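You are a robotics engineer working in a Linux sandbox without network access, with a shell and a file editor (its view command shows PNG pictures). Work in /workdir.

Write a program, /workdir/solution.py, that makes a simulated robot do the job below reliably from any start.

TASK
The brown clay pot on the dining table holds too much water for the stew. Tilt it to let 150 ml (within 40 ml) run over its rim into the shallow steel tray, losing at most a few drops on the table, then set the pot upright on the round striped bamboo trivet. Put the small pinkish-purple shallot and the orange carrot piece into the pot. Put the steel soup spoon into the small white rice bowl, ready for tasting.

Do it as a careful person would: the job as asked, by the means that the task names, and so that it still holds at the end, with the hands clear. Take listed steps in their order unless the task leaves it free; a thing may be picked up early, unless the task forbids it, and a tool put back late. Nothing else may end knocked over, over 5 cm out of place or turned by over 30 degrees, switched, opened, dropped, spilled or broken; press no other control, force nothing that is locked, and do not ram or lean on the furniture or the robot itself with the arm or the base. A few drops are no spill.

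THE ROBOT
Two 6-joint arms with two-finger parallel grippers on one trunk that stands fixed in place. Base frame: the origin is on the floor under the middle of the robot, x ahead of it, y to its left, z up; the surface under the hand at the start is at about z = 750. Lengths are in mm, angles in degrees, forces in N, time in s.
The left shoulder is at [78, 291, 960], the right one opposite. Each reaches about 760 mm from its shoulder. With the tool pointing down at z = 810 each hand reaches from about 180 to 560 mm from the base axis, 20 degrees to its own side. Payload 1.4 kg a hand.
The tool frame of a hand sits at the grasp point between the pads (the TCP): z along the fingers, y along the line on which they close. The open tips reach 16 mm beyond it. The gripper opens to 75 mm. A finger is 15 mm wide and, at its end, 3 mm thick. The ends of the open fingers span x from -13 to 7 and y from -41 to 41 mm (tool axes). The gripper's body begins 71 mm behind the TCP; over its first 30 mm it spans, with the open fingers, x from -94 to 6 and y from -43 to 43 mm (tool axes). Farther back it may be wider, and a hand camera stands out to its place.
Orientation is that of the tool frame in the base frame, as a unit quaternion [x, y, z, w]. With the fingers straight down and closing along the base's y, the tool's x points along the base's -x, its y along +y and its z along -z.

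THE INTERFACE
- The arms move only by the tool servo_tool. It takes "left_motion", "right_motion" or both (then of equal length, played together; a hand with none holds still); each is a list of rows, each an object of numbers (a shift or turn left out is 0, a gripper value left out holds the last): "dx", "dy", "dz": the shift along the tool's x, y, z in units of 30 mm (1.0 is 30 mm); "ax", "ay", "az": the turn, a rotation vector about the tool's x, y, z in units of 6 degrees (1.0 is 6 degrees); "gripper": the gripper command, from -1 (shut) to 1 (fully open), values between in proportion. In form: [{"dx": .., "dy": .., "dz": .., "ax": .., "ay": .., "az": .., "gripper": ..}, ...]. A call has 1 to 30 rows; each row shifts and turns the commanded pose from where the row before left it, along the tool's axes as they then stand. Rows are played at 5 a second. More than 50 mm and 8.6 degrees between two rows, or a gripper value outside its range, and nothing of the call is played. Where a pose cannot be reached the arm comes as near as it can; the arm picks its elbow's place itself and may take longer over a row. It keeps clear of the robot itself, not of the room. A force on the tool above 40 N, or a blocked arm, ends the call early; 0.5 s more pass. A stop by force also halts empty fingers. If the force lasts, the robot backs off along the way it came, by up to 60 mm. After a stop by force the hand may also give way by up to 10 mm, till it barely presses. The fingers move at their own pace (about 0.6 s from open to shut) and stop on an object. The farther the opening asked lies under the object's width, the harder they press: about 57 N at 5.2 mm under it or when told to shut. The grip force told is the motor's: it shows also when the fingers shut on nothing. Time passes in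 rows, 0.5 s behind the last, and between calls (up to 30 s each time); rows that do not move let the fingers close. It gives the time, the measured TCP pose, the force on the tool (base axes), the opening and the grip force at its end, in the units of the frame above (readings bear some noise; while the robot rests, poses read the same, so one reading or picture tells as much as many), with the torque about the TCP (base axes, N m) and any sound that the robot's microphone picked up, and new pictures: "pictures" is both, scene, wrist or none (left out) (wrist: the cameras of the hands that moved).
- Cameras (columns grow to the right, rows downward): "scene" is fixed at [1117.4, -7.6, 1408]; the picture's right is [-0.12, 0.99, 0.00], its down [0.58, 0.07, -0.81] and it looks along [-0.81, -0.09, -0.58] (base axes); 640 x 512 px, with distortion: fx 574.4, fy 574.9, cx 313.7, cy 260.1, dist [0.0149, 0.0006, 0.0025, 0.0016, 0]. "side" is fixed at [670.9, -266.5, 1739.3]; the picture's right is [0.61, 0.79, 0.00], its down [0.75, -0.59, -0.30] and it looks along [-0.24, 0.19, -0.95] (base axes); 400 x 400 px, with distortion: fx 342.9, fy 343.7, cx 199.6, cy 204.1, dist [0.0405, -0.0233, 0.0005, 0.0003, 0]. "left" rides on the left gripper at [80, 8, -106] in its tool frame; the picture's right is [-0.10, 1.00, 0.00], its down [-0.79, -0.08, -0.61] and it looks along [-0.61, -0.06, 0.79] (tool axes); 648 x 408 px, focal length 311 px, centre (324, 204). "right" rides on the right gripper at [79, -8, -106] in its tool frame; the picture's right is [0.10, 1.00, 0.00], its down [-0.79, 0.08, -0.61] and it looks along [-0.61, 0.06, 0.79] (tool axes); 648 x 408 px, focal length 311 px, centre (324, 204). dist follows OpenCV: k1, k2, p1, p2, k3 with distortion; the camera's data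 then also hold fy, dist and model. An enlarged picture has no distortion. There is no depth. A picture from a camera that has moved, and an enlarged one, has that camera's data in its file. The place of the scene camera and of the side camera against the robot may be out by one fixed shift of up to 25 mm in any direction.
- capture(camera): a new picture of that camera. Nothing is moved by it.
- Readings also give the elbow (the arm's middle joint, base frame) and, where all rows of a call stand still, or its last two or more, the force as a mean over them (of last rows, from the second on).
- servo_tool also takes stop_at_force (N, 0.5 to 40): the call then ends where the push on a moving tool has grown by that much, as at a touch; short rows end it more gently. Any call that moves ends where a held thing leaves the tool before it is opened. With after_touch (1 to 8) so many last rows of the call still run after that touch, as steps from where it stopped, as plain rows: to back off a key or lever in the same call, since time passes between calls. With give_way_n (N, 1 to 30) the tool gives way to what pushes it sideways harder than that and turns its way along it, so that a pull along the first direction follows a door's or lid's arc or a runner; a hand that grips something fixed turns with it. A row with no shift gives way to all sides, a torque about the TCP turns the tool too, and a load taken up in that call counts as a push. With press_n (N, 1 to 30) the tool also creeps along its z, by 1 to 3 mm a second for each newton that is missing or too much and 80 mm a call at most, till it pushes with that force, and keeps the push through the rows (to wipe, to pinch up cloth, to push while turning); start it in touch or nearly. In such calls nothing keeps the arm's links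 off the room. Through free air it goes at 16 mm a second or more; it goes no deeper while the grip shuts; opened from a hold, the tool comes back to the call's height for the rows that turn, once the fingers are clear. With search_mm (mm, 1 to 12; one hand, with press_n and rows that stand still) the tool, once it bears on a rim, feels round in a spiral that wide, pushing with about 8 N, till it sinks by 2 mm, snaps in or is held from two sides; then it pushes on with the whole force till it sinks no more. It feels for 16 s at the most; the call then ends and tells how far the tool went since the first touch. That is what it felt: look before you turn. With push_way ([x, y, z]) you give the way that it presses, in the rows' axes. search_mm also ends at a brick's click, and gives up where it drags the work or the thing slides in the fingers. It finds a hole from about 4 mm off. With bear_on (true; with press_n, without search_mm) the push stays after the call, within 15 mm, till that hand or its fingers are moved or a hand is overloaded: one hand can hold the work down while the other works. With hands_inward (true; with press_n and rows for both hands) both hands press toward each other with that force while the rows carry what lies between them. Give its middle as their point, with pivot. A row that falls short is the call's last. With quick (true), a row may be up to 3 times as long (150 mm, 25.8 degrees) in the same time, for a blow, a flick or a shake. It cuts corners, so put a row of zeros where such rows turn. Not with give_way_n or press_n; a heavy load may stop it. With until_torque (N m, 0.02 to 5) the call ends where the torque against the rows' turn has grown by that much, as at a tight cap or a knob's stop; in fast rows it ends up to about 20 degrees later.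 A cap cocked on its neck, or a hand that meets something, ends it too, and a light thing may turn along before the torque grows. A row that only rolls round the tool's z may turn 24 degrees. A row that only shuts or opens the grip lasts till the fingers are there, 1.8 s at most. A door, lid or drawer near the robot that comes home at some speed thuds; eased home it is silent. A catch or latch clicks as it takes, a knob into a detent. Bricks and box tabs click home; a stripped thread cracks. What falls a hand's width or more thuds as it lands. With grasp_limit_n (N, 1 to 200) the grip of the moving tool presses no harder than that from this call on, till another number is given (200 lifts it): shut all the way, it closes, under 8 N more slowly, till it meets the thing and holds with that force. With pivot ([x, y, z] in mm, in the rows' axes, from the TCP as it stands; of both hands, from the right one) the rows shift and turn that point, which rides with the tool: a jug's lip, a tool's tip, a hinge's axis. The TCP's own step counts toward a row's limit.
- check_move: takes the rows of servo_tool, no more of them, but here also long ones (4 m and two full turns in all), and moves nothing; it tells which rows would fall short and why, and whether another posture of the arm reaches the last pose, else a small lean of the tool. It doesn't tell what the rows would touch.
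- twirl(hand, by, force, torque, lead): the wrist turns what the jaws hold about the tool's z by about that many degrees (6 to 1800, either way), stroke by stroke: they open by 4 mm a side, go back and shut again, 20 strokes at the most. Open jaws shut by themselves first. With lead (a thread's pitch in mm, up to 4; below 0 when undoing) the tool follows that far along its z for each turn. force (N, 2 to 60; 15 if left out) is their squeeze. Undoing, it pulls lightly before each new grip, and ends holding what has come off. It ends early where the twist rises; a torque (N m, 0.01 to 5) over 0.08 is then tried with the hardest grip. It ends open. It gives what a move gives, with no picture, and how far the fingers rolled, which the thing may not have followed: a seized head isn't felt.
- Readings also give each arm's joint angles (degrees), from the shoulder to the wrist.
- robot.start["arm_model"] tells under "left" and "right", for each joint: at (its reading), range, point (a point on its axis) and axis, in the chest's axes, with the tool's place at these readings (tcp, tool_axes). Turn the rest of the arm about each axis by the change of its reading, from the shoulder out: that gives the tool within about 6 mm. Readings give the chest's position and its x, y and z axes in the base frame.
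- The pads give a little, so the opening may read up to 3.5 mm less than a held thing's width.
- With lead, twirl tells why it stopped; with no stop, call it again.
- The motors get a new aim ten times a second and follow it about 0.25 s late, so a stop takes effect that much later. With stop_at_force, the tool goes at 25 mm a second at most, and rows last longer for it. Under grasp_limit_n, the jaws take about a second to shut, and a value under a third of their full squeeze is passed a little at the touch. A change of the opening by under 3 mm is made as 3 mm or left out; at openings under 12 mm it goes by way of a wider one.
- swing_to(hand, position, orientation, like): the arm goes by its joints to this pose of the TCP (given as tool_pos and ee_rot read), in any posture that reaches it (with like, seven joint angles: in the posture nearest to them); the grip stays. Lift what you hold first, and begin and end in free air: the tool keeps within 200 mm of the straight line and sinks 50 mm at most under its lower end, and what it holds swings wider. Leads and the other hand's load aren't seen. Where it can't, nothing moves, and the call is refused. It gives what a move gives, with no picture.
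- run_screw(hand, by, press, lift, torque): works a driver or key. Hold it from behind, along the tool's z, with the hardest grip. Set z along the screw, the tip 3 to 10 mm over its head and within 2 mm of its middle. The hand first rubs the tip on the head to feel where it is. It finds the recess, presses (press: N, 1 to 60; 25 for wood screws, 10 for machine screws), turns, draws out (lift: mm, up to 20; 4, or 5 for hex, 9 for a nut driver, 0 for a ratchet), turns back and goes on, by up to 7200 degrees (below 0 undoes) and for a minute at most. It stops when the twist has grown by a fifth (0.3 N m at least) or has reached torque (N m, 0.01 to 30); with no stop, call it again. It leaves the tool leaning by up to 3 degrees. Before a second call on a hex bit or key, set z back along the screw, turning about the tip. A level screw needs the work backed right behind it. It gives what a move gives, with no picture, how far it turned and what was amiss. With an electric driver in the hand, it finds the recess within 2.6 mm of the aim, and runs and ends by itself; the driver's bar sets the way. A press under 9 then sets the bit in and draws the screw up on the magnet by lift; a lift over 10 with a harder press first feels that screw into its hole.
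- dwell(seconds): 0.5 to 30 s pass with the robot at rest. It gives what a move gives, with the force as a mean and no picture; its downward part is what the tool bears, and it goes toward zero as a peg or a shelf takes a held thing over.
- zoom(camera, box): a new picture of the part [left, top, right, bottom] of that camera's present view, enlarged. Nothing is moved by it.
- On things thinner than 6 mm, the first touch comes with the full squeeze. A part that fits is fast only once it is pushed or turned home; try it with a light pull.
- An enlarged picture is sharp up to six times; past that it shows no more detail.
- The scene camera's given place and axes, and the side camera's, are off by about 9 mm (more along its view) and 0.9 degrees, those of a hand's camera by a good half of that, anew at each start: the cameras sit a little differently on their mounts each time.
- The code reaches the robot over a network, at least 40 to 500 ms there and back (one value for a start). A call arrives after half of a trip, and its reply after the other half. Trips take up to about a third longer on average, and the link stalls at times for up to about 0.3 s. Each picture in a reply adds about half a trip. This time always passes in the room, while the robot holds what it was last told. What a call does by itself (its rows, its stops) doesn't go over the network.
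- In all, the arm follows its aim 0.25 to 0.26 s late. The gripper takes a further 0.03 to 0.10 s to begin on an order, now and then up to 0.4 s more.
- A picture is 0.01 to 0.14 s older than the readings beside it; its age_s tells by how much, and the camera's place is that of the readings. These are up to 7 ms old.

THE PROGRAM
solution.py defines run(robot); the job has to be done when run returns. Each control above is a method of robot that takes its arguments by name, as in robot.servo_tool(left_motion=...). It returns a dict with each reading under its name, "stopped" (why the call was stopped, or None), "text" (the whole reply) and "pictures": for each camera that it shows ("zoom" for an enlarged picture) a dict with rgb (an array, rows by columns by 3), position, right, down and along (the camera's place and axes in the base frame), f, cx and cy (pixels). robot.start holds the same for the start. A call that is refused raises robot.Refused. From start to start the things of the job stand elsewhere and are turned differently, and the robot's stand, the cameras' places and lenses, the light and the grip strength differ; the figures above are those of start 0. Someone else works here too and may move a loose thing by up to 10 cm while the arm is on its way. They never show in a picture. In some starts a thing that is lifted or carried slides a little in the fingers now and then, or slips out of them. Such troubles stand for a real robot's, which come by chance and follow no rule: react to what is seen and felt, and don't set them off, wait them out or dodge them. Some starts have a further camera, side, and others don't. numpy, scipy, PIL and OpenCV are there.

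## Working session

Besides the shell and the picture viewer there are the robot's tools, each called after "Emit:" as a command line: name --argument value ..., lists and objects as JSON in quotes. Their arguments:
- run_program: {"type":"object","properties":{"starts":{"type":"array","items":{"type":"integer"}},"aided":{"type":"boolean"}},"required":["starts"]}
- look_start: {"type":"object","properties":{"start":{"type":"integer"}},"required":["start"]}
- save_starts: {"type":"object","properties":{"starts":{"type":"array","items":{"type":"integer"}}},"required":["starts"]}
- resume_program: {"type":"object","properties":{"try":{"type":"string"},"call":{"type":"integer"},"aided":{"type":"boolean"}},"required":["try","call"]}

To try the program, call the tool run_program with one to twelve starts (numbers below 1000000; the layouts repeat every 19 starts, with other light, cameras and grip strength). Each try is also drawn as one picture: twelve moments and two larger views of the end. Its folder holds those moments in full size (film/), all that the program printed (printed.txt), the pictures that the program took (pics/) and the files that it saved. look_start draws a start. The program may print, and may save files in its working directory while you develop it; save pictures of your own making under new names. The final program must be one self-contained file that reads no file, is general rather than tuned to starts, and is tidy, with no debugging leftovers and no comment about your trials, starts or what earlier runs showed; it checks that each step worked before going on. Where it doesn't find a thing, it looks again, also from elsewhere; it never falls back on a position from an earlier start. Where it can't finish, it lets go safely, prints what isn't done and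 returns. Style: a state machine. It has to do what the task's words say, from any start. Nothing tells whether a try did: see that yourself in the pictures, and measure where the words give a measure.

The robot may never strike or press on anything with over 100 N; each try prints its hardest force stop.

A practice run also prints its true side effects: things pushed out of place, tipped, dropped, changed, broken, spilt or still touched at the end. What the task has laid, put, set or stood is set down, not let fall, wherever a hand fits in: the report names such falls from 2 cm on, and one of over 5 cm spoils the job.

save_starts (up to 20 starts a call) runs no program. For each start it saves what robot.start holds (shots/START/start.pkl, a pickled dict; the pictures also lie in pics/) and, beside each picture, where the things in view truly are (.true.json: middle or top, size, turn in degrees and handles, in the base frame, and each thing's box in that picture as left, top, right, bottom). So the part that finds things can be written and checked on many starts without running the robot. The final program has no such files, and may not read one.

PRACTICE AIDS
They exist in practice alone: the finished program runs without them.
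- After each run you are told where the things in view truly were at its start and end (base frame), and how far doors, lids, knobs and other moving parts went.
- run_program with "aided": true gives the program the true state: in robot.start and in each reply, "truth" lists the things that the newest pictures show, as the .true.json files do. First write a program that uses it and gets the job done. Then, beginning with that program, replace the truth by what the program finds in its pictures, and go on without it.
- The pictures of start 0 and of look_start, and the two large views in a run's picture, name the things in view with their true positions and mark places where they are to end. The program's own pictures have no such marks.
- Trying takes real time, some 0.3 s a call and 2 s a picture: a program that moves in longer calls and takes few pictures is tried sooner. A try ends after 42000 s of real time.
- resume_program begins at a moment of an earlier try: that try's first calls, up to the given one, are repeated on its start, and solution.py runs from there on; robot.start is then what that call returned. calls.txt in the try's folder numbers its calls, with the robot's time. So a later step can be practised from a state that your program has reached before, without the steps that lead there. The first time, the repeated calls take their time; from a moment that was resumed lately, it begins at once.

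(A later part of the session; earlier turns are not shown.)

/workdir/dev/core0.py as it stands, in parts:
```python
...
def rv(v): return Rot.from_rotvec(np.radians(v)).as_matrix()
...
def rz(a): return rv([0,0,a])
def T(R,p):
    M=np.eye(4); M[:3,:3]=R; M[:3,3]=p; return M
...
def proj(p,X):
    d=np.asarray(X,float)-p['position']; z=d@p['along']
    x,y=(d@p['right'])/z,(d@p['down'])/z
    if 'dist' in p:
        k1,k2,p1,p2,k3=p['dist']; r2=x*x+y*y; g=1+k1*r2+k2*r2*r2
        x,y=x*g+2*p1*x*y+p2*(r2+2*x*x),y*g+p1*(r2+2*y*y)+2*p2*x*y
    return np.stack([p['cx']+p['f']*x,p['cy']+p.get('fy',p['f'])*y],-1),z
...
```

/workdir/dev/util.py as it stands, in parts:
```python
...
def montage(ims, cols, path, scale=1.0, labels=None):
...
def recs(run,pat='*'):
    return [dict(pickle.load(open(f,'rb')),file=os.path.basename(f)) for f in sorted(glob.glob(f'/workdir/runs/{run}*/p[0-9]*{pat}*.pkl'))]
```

View /workdir/view/a.png

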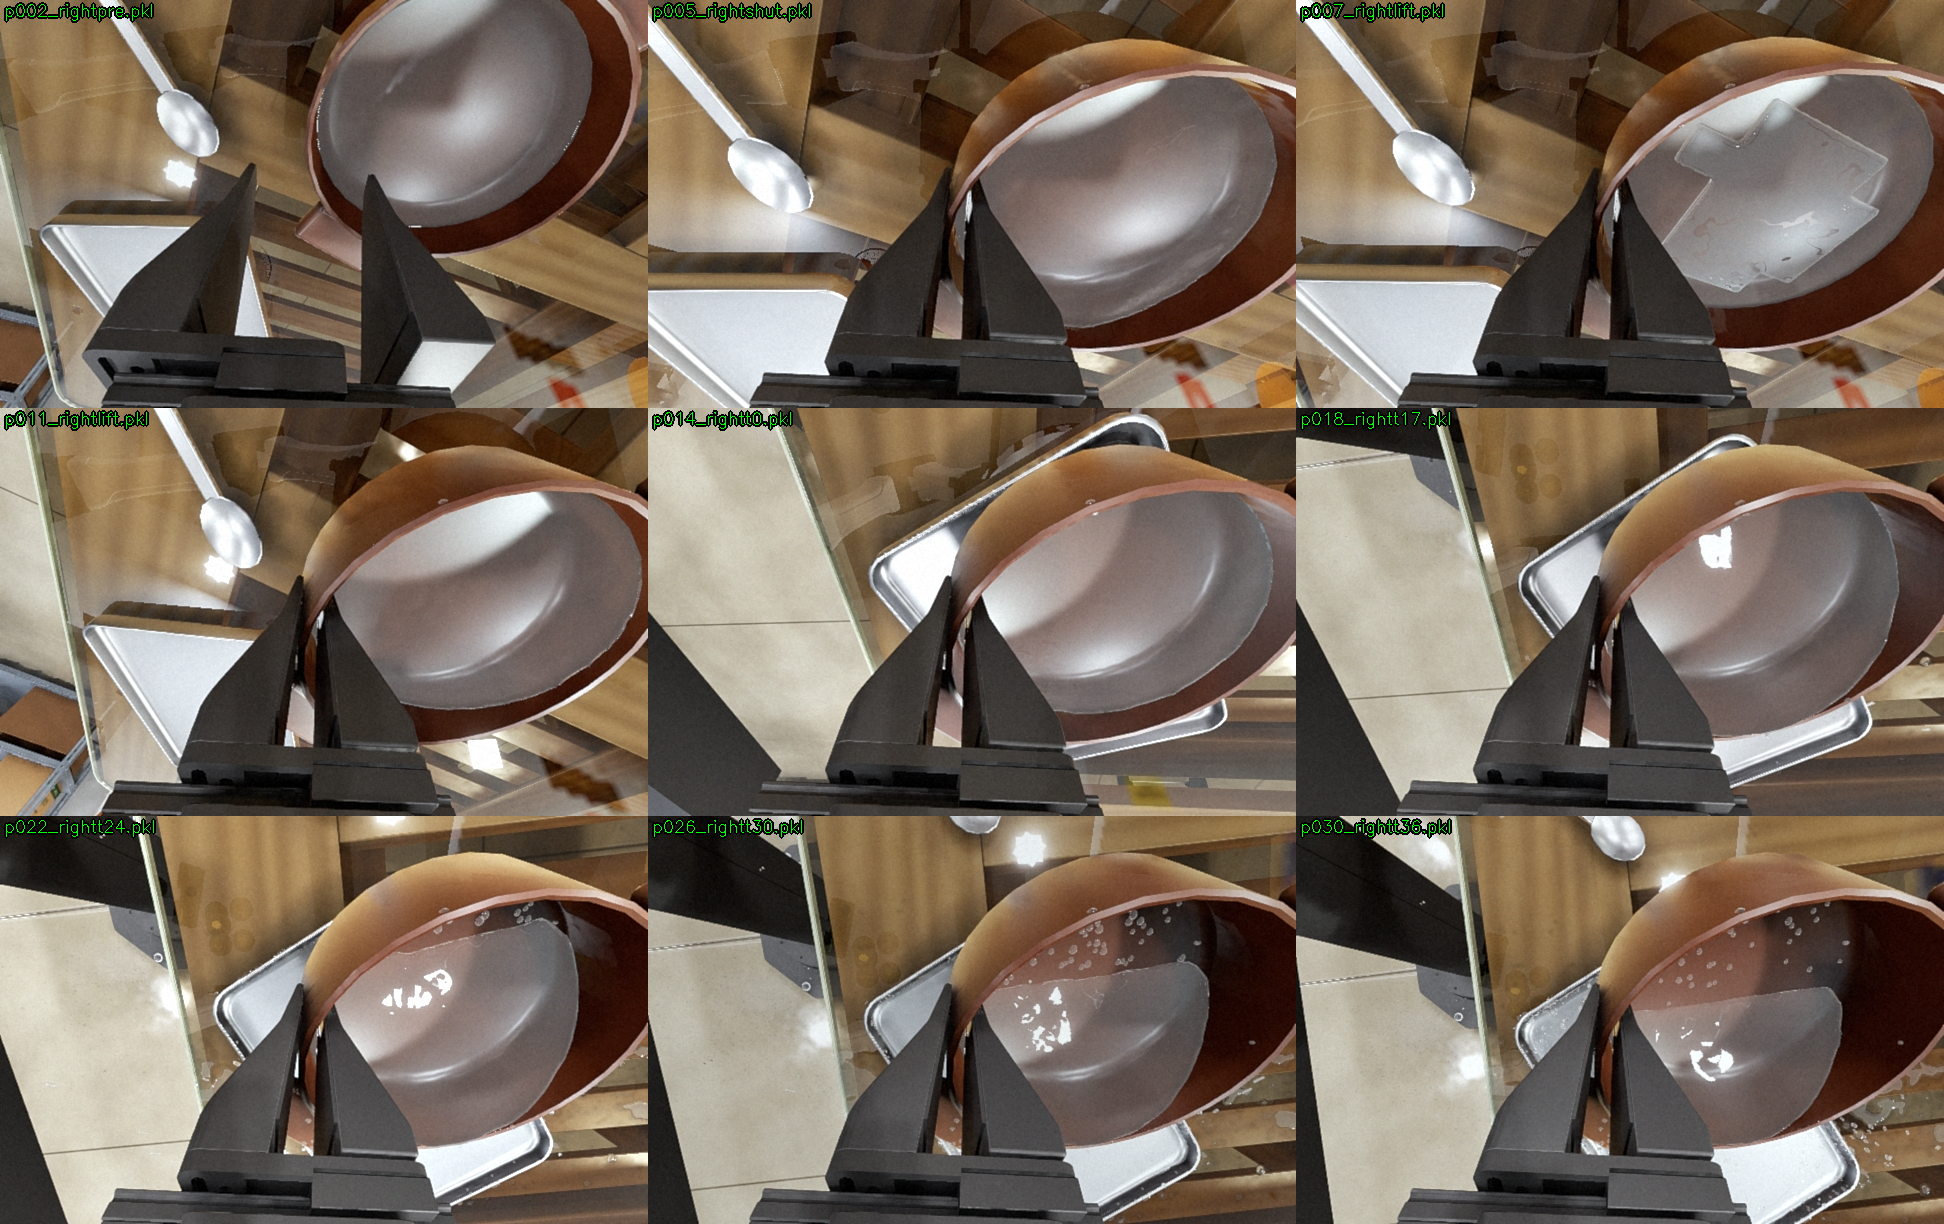

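View /workdir/view/b.png

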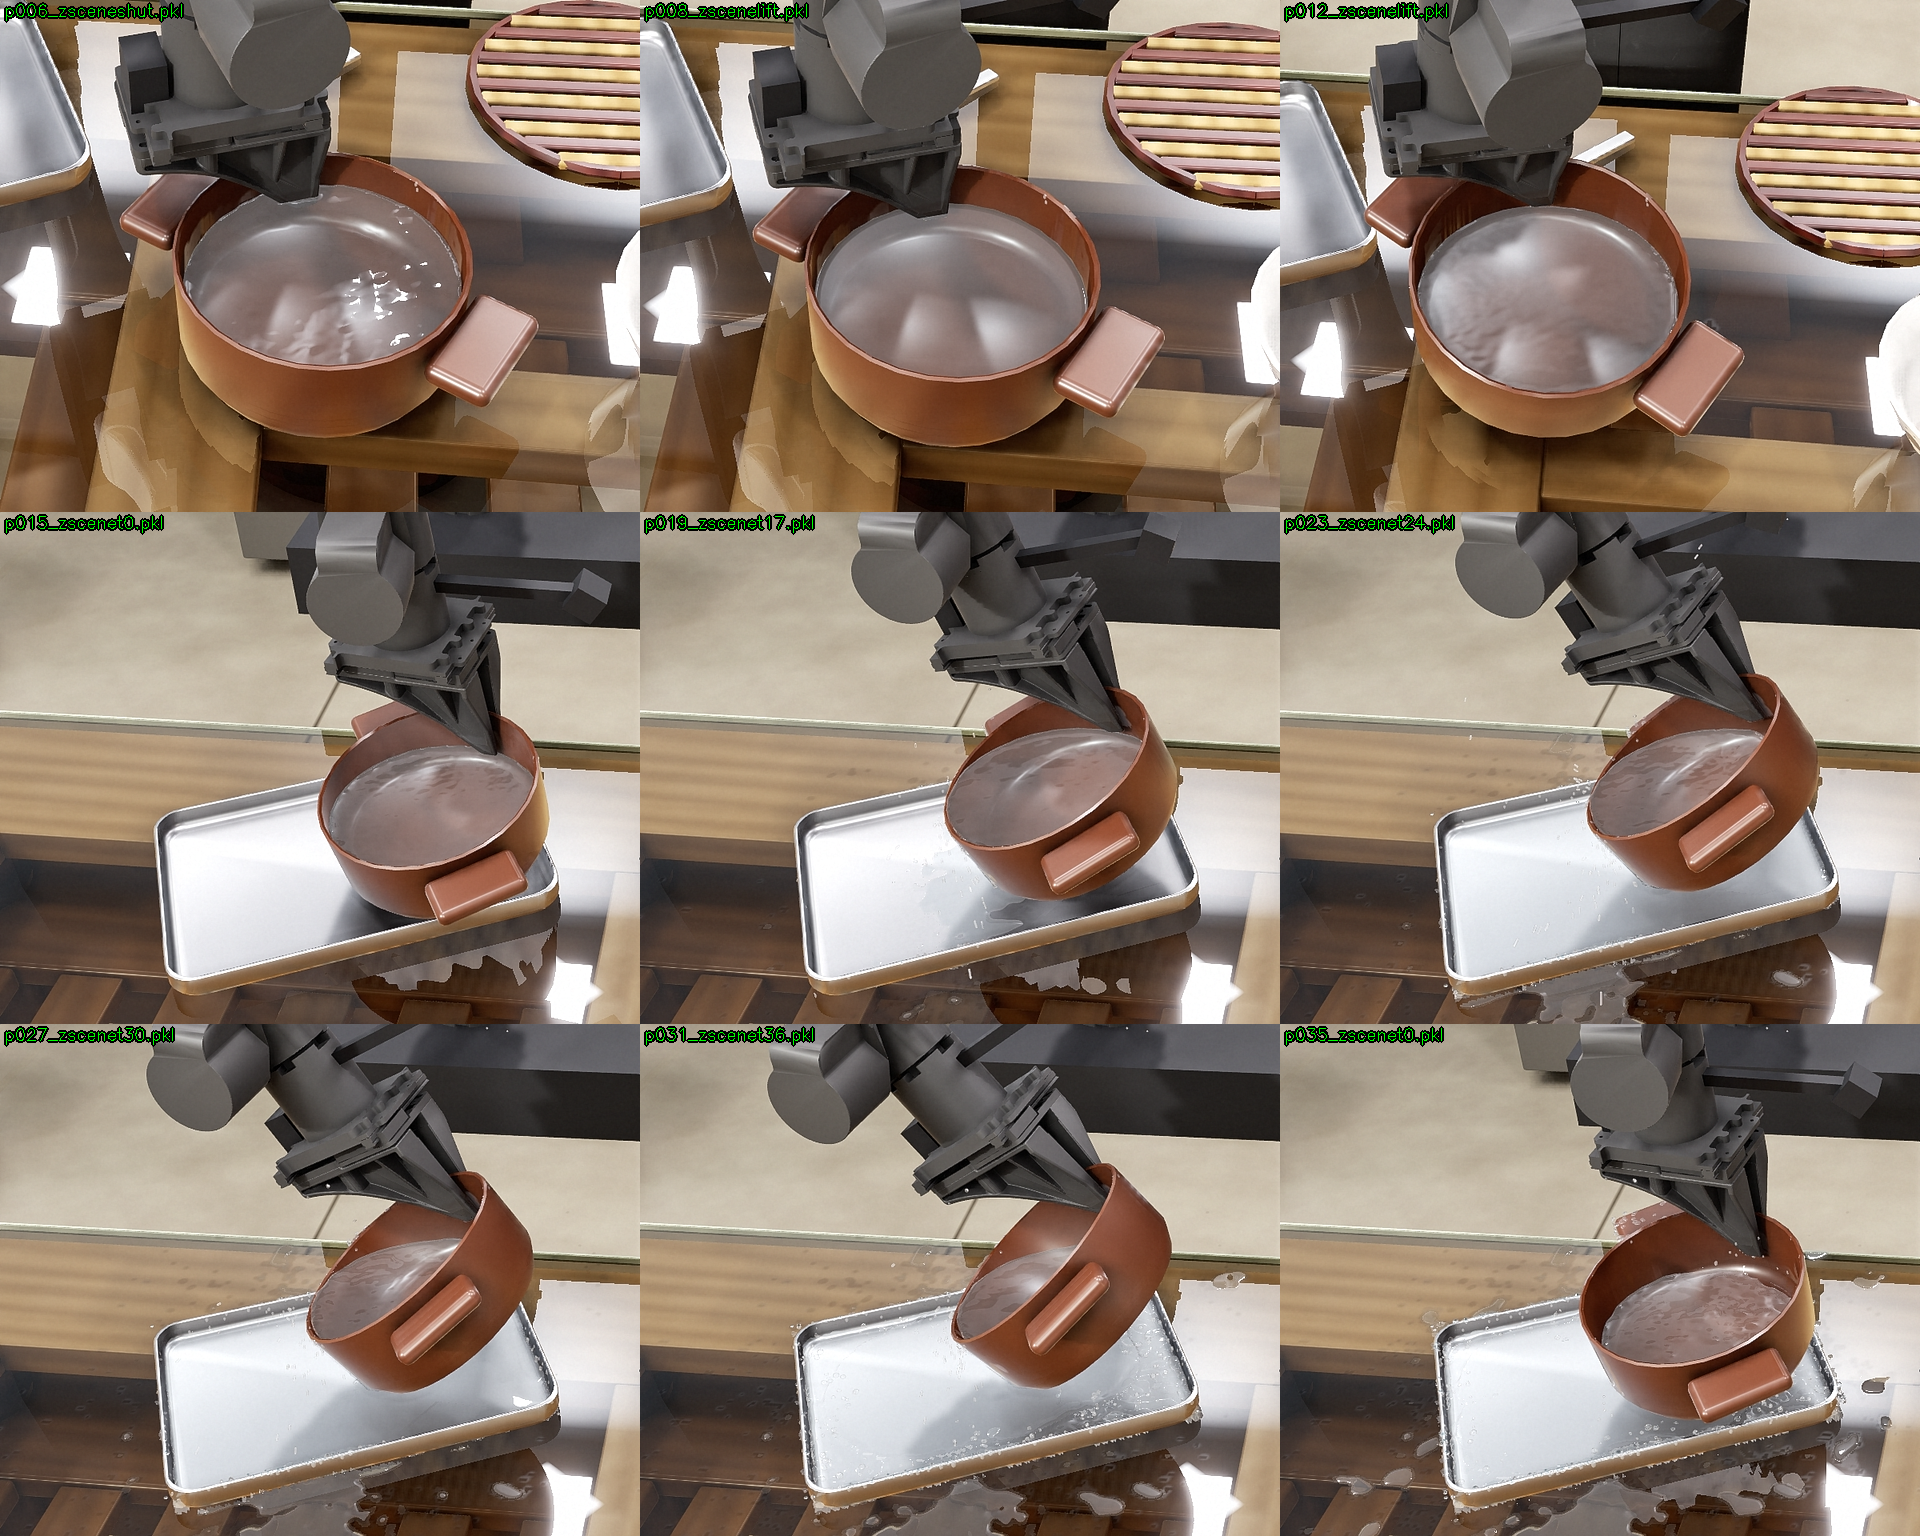

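```bash
cd /workdir/dev; python3 -c "
from util import *
r=recs('004')
z=[x for x in r if x['tag'].startswith('zscenet')]
s=[z[i] for i in (2,3,4,5,7,10)]
montage([x['rgb'][200:,100:] for x in s],2,'../view/a.png',scale=1.7,labels=[x['file'] for x in s])
"
```

```text
(no output)
```

View /workdir/view/a.png

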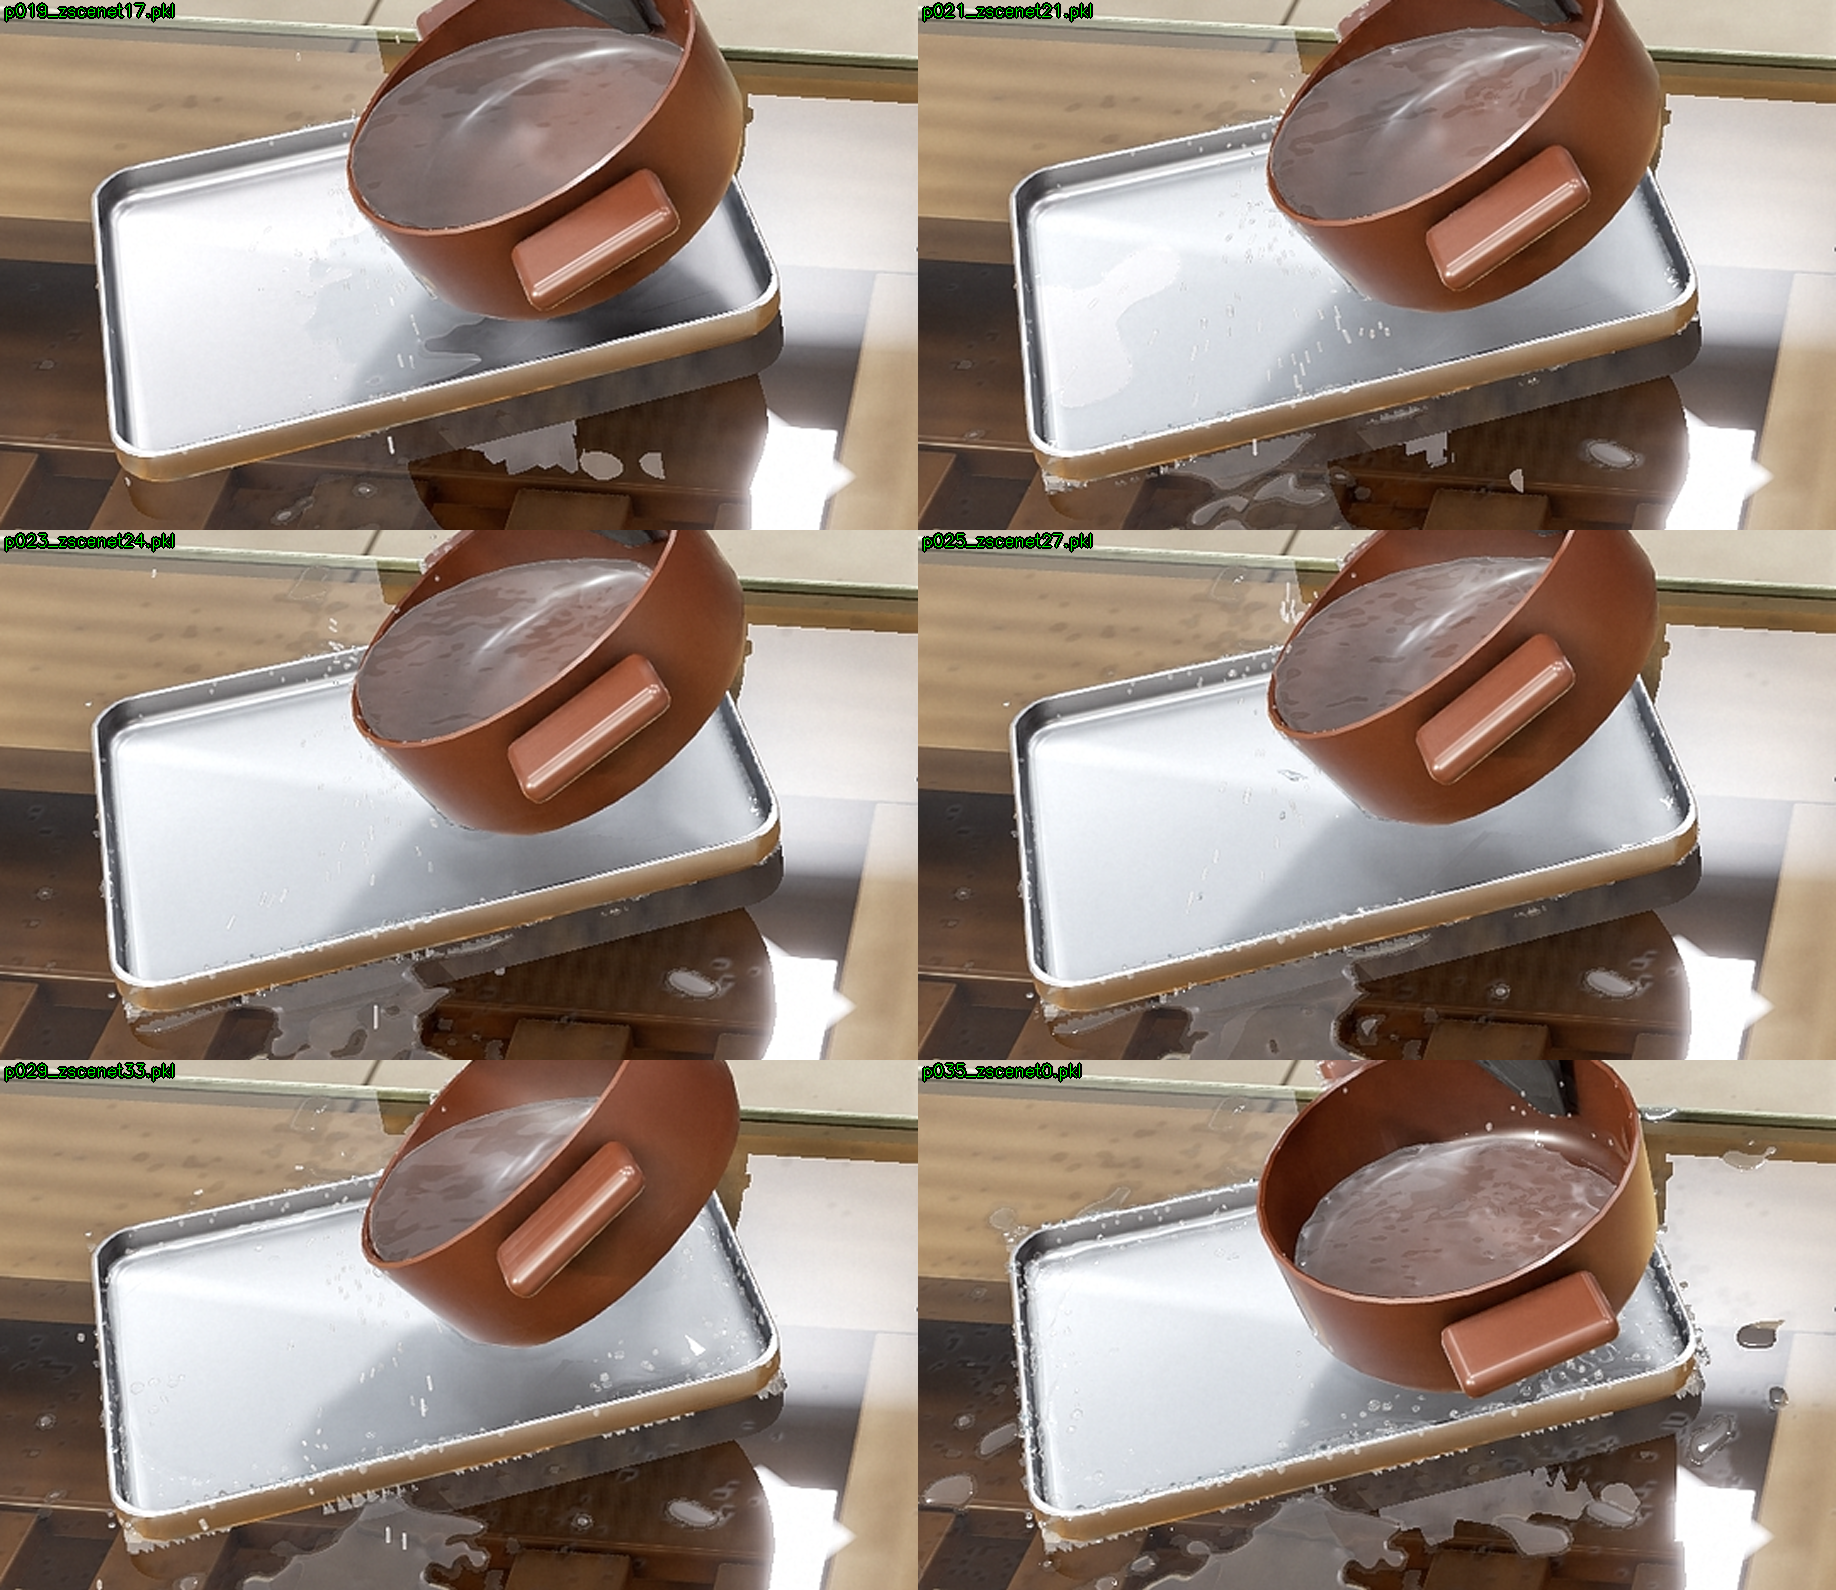

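```bash
cd /workdir/dev; ls -la --time-style=full-iso ../runs/004_start0 | head -8; ls -la --time-style=full-iso exp2.py; cat ../runs/004_start0/calls.txt | tail -3; python3 -c "
from util import *
r=recs('004')
a=r[0]['rgb']; b=[x for x in r if x['tag']=='rightt30'][0]['rgb']
montage([cv2.resize(a,None,fx=1.5,fy=1.5,interpolation=cv2.INTER_CUBIC),cv2.resize(b[:,200:],None,fx=2,fy=2,interpolation=cv2.INTER_CUBIC)],2,'../view/a.png')
"
```

```text
total 31796
drwxr-xr-x 4 agent agent    4096 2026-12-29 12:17:18.121017289 +0000 .
drwxr-xr-x 5 agent agent    4096 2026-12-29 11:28:34.000893955 +0000 ..
-rw-r--r-- 1 agent agent    1070 1970-01-01 00:00:00.000000000 +0000 calls.txt
drwxr-xr-x 2 agent agent    4096 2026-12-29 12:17:18.113017289 +0000 film
-rw-r--r-- 1 agent agent 1360733 1970-01-01 00:00:00.000000000 +0000 film.png
-rw-r--r-- 1 agent agent  985171 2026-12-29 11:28:35.849227231 +0000 p001_zscenelevel.pkl
-rw-r--r-- 1 agent agent  795663 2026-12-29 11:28:53.613249557 +0000 p002_rightpre.pkl
-rw-r--r-- 1 agent agent 1640 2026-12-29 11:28:08.220644089 +0000 exp2.py
57 108.3 s servo_tool
58 109.1 s capture
59 109.8 s zoom
```

View /workdir/view/a.png

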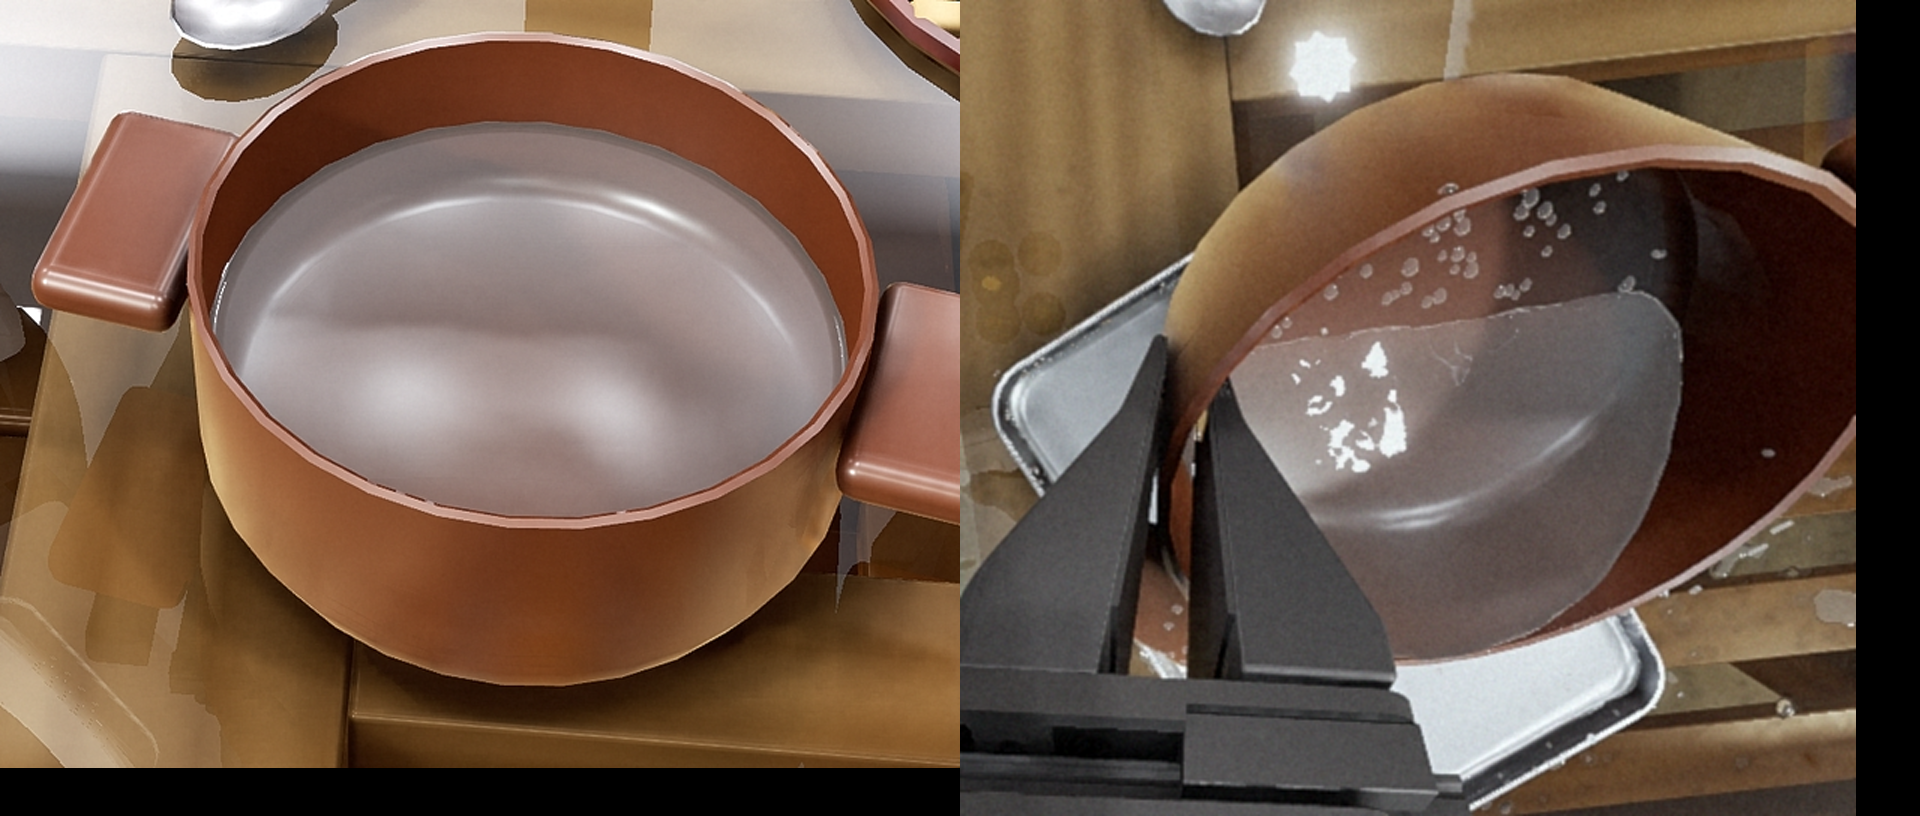

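```bash
cd /workdir/runs; ls -l --time-style=+%T 004_start0/*.pkl | awk '{print $6,$7}' | paste - - - ; ls -l --time-style=+%T 003_start0/*.pkl | awk '{print $6,$7}' | sed -n '1p;$p'; cat 004_start0/calls.txt | paste - - - - -
```

```text
11:28:35 004_start0/p001_zscenelevel.pkl	11:28:53 004_start0/p002_rightpre.pkl	11:29:01 004_start0/p003_rightat.pkl
11:29:03 004_start0/p004_zsceneat.pkl	11:30:02 004_start0/p005_rightshut.pkl	11:30:20 004_start0/p006_zsceneshut.pkl
11:32:05 004_start0/p007_rightlift.pkl	11:32:07 004_start0/p008_zscenelift.pkl	11:33:17 004_start0/p009_rightlift.pkl
11:33:37 004_start0/p010_zscenelift.pkl	11:35:56 004_start0/p011_rightlift.pkl	11:35:59 004_start0/p012_zscenelift.pkl
11:36:16 004_start0/p013_rightlift.pkl	11:39:35 004_start0/p014_rightt0.pkl	11:39:53 004_start0/p015_zscenet0.pkl
11:41:44 004_start0/p016_rightt10.pkl	11:41:47 004_start0/p017_zscenet10.pkl	11:43:58 004_start0/p018_rightt17.pkl
11:44:20 004_start0/p019_zscenet17.pkl	11:46:39 004_start0/p020_rightt21.pkl	11:46:59 004_start0/p021_zscenet21.pkl
11:48:49 004_start0/p022_rightt24.pkl	11:49:06 004_start0/p023_zscenet24.pkl	11:50:56 004_start0/p024_rightt27.pkl
11:51:14 004_start0/p025_zscenet27.pkl	11:53:03 004_start0/p026_rightt30.pkl	11:53:22 004_start0/p027_zscenet30.pkl
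11:55:24 004_start0/p028_rightt33.pkl	11:55:50 004_start0/p029_zscenet33.pkl	11:58:16 004_start0/p030_rightt36.pkl
11:58:43 004_start0/p031_zscenet36.pkl	12:05:21 004_start0/p032_rightt15.pkl	12:05:50 004_start0/p033_zscenet15.pkl
12:12:24 004_start0/p034_rightt0.pkl	12:12:51 004_start0/p035_zscenet0.pkl	
11:25:26 003_start0/p001_zsceneshape.pkl
11:27:06 003_start0/p022_zscenepot.pkl
1 0.3 s zoom	2 4.6 s servo_tool	3 8.3 s servo_tool	4 11.4 s servo_tool	5 12.8 s servo_tool
6 13.2 s capture	7 16.1 s servo_tool	8 17.4 s servo_tool	9 17.9 s capture	10 18.6 s zoom
11 20.9 s servo_tool	12 21.3 s capture	13 21.9 s zoom	14 24.7 s servo_tool	15 25.4 s capture
16 25.9 s zoom	17 29.1 s servo_tool	18 29.8 s capture	19 30.4 s zoom	20 34.3 s servo_tool
21 34.9 s capture	22 35.5 s zoom	23 41.5 s dwell	24 41.9 s capture	25 48.4 s servo_tool
26 49.1 s capture	27 49.7 s zoom	28 54.2 s servo_tool	29 54.8 s capture	30 55.5 s zoom
31 60.1 s servo_tool	32 60.8 s capture	33 61.5 s zoom	34 65.4 s servo_tool	35 66.0 s capture
36 66.6 s zoom	37 69.9 s servo_tool	38 70.5 s capture	39 71.0 s zoom	40 74.4 s servo_tool
41 75.0 s capture	42 75.6 s zoom	43 78.8 s servo_tool	44 79.5 s capture	45 80.0 s zoom
46 83.2 s servo_tool	47 83.8 s capture	48 84.5 s zoom	49 87.6 s servo_tool	50 88.2 s capture
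51 88.8 s zoom	52 95.8 s servo_tool	53 98.3 s servo_tool	54 98.9 s capture	55 99.6 s zoom
56 106.7 s servo_tool	57 108.3 s servo_tool	58 109.1 s capture	59 109.8 s zoom	
```

```bash
cd /workdir/dev; cat > geo.py <<'E'
"""Free fit of the pot's rim edges, to measure its dimensions."""
from util import *
exec(open('core0.py').read())
from scipy.optimize import least_squares
def sample(img,uv): return cv2.remap(img,uv[...,0].astype(np.float32),uv[...,1].astype(np.float32),cv2.INTER_LINEAR,borderValue=0)
def circ(r,z,th): return np.stack(np.broadcast_arrays(r*np.cos(th),r*np.sin(th),z),-1)
def ap(M,X): return X@M[:3,:3].T+M[:3,3]
def draw(img,p,M,curves,s):
    for X,col in curves:
        uv,_=proj(p,ap(M,X))
        for u in uv: cv2.circle(img,tuple(np.round((u+0.5)*s-0.5).astype(int).tolist()),1,col,-1)
if __name__=='__main__':
    p=recs('004')[0]; lab=cv2.cvtColor(p['rgb'].astype(np.float32)/255,cv2.COLOR_RGB2LAB)
    x=np.zeros(5); c0=np.array([539,-16,810.]); th=np.radians(np.arange(0,360,2.))
    pose=lambda x: T(rv([x[3],x[4],0]),c0+x[:3])
    # coarse translation by band contrast
    def score(x,w=3.0):
        M=pose(x); v=[sample(lab,proj(p,ap(M,circ(r,0,th)))[0][None])[0] for r in (71.3-w-1.2,71.3-w/2,72.5)]
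        return (np.sqrt(np.linalg.norm(v[0]-v[1],axis=1))+np.sqrt(np.linalg.norm(v[2]-v[1],axis=1))).mean()+0.1*np.clip(v[1][:,1],0,20).mean()
    best=max(((score(np.array([a,b,c,0,0])),a,b,c) for a in np.arange(-30,30,1.5) for b in np.arange(-30,30,1.5) for c in (-10,0,10)))
    from scipy.optimize import minimize
    x=np.array([*best[1:],0,0]); r=minimize(lambda x:-score(x),x,method='Powell'); r=minimize(lambda x:-score(x),r.x,method='Nelder-Mead'); x=r.x; print(best,x,r.fun)
    M=pose(x); rr=np.arange(62,78,0.1); thf=np.radians(np.arange(0,360,0.25))
    un=sample(p['rgb'],proj(p,ap(M,circ(rr[:,None],0,thf[None])))[0])
    zz=np.arange(4,-62,-0.25)
    inner=sample(p['rgb'],proj(p,ap(M,circ(68.3,zz[:,None],thf[None])))[0])
    outer=sample(p['rgb'],proj(p,ap(M,circ(71.3,zz[:,None],thf[None])))[0])
    for k in range(0,160,10): un[k,::8]=(0,255,0)
    for im in (inner,outer):
        for k in range(16,len(zz),40): im[k,::8]=(0,255,0)
    g=np.arange(-120,120,0.4); X=np.stack(np.broadcast_arrays(g[None],g[::-1][:,None][150:450],-3.0),-1)@rz(78).T
    top=sample(p['rgb'],proj(p,ap(M,X))[0]); top[::25,::25]=(0,255,0)
    out=np.zeros((160+2*len(zz)+600,1440,3),np.uint8); out[:160]=un; out[160:160+len(zz)]=inner; out[160+len(zz):160+2*len(zz)]=outer; out[-600:,:1200]=cv2.resize(top,None,fx=2,fy=2)
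    cv2.imwrite('../view/a.png',out[:,:,::-1])
E
python3 geo.py
```

```text
(np.float32(8.774933), np.float64(-10.5), np.float64(12.0), 10) [ 2.62  9.83 21.09 -0.04  1.82] -11.537487030029297
```

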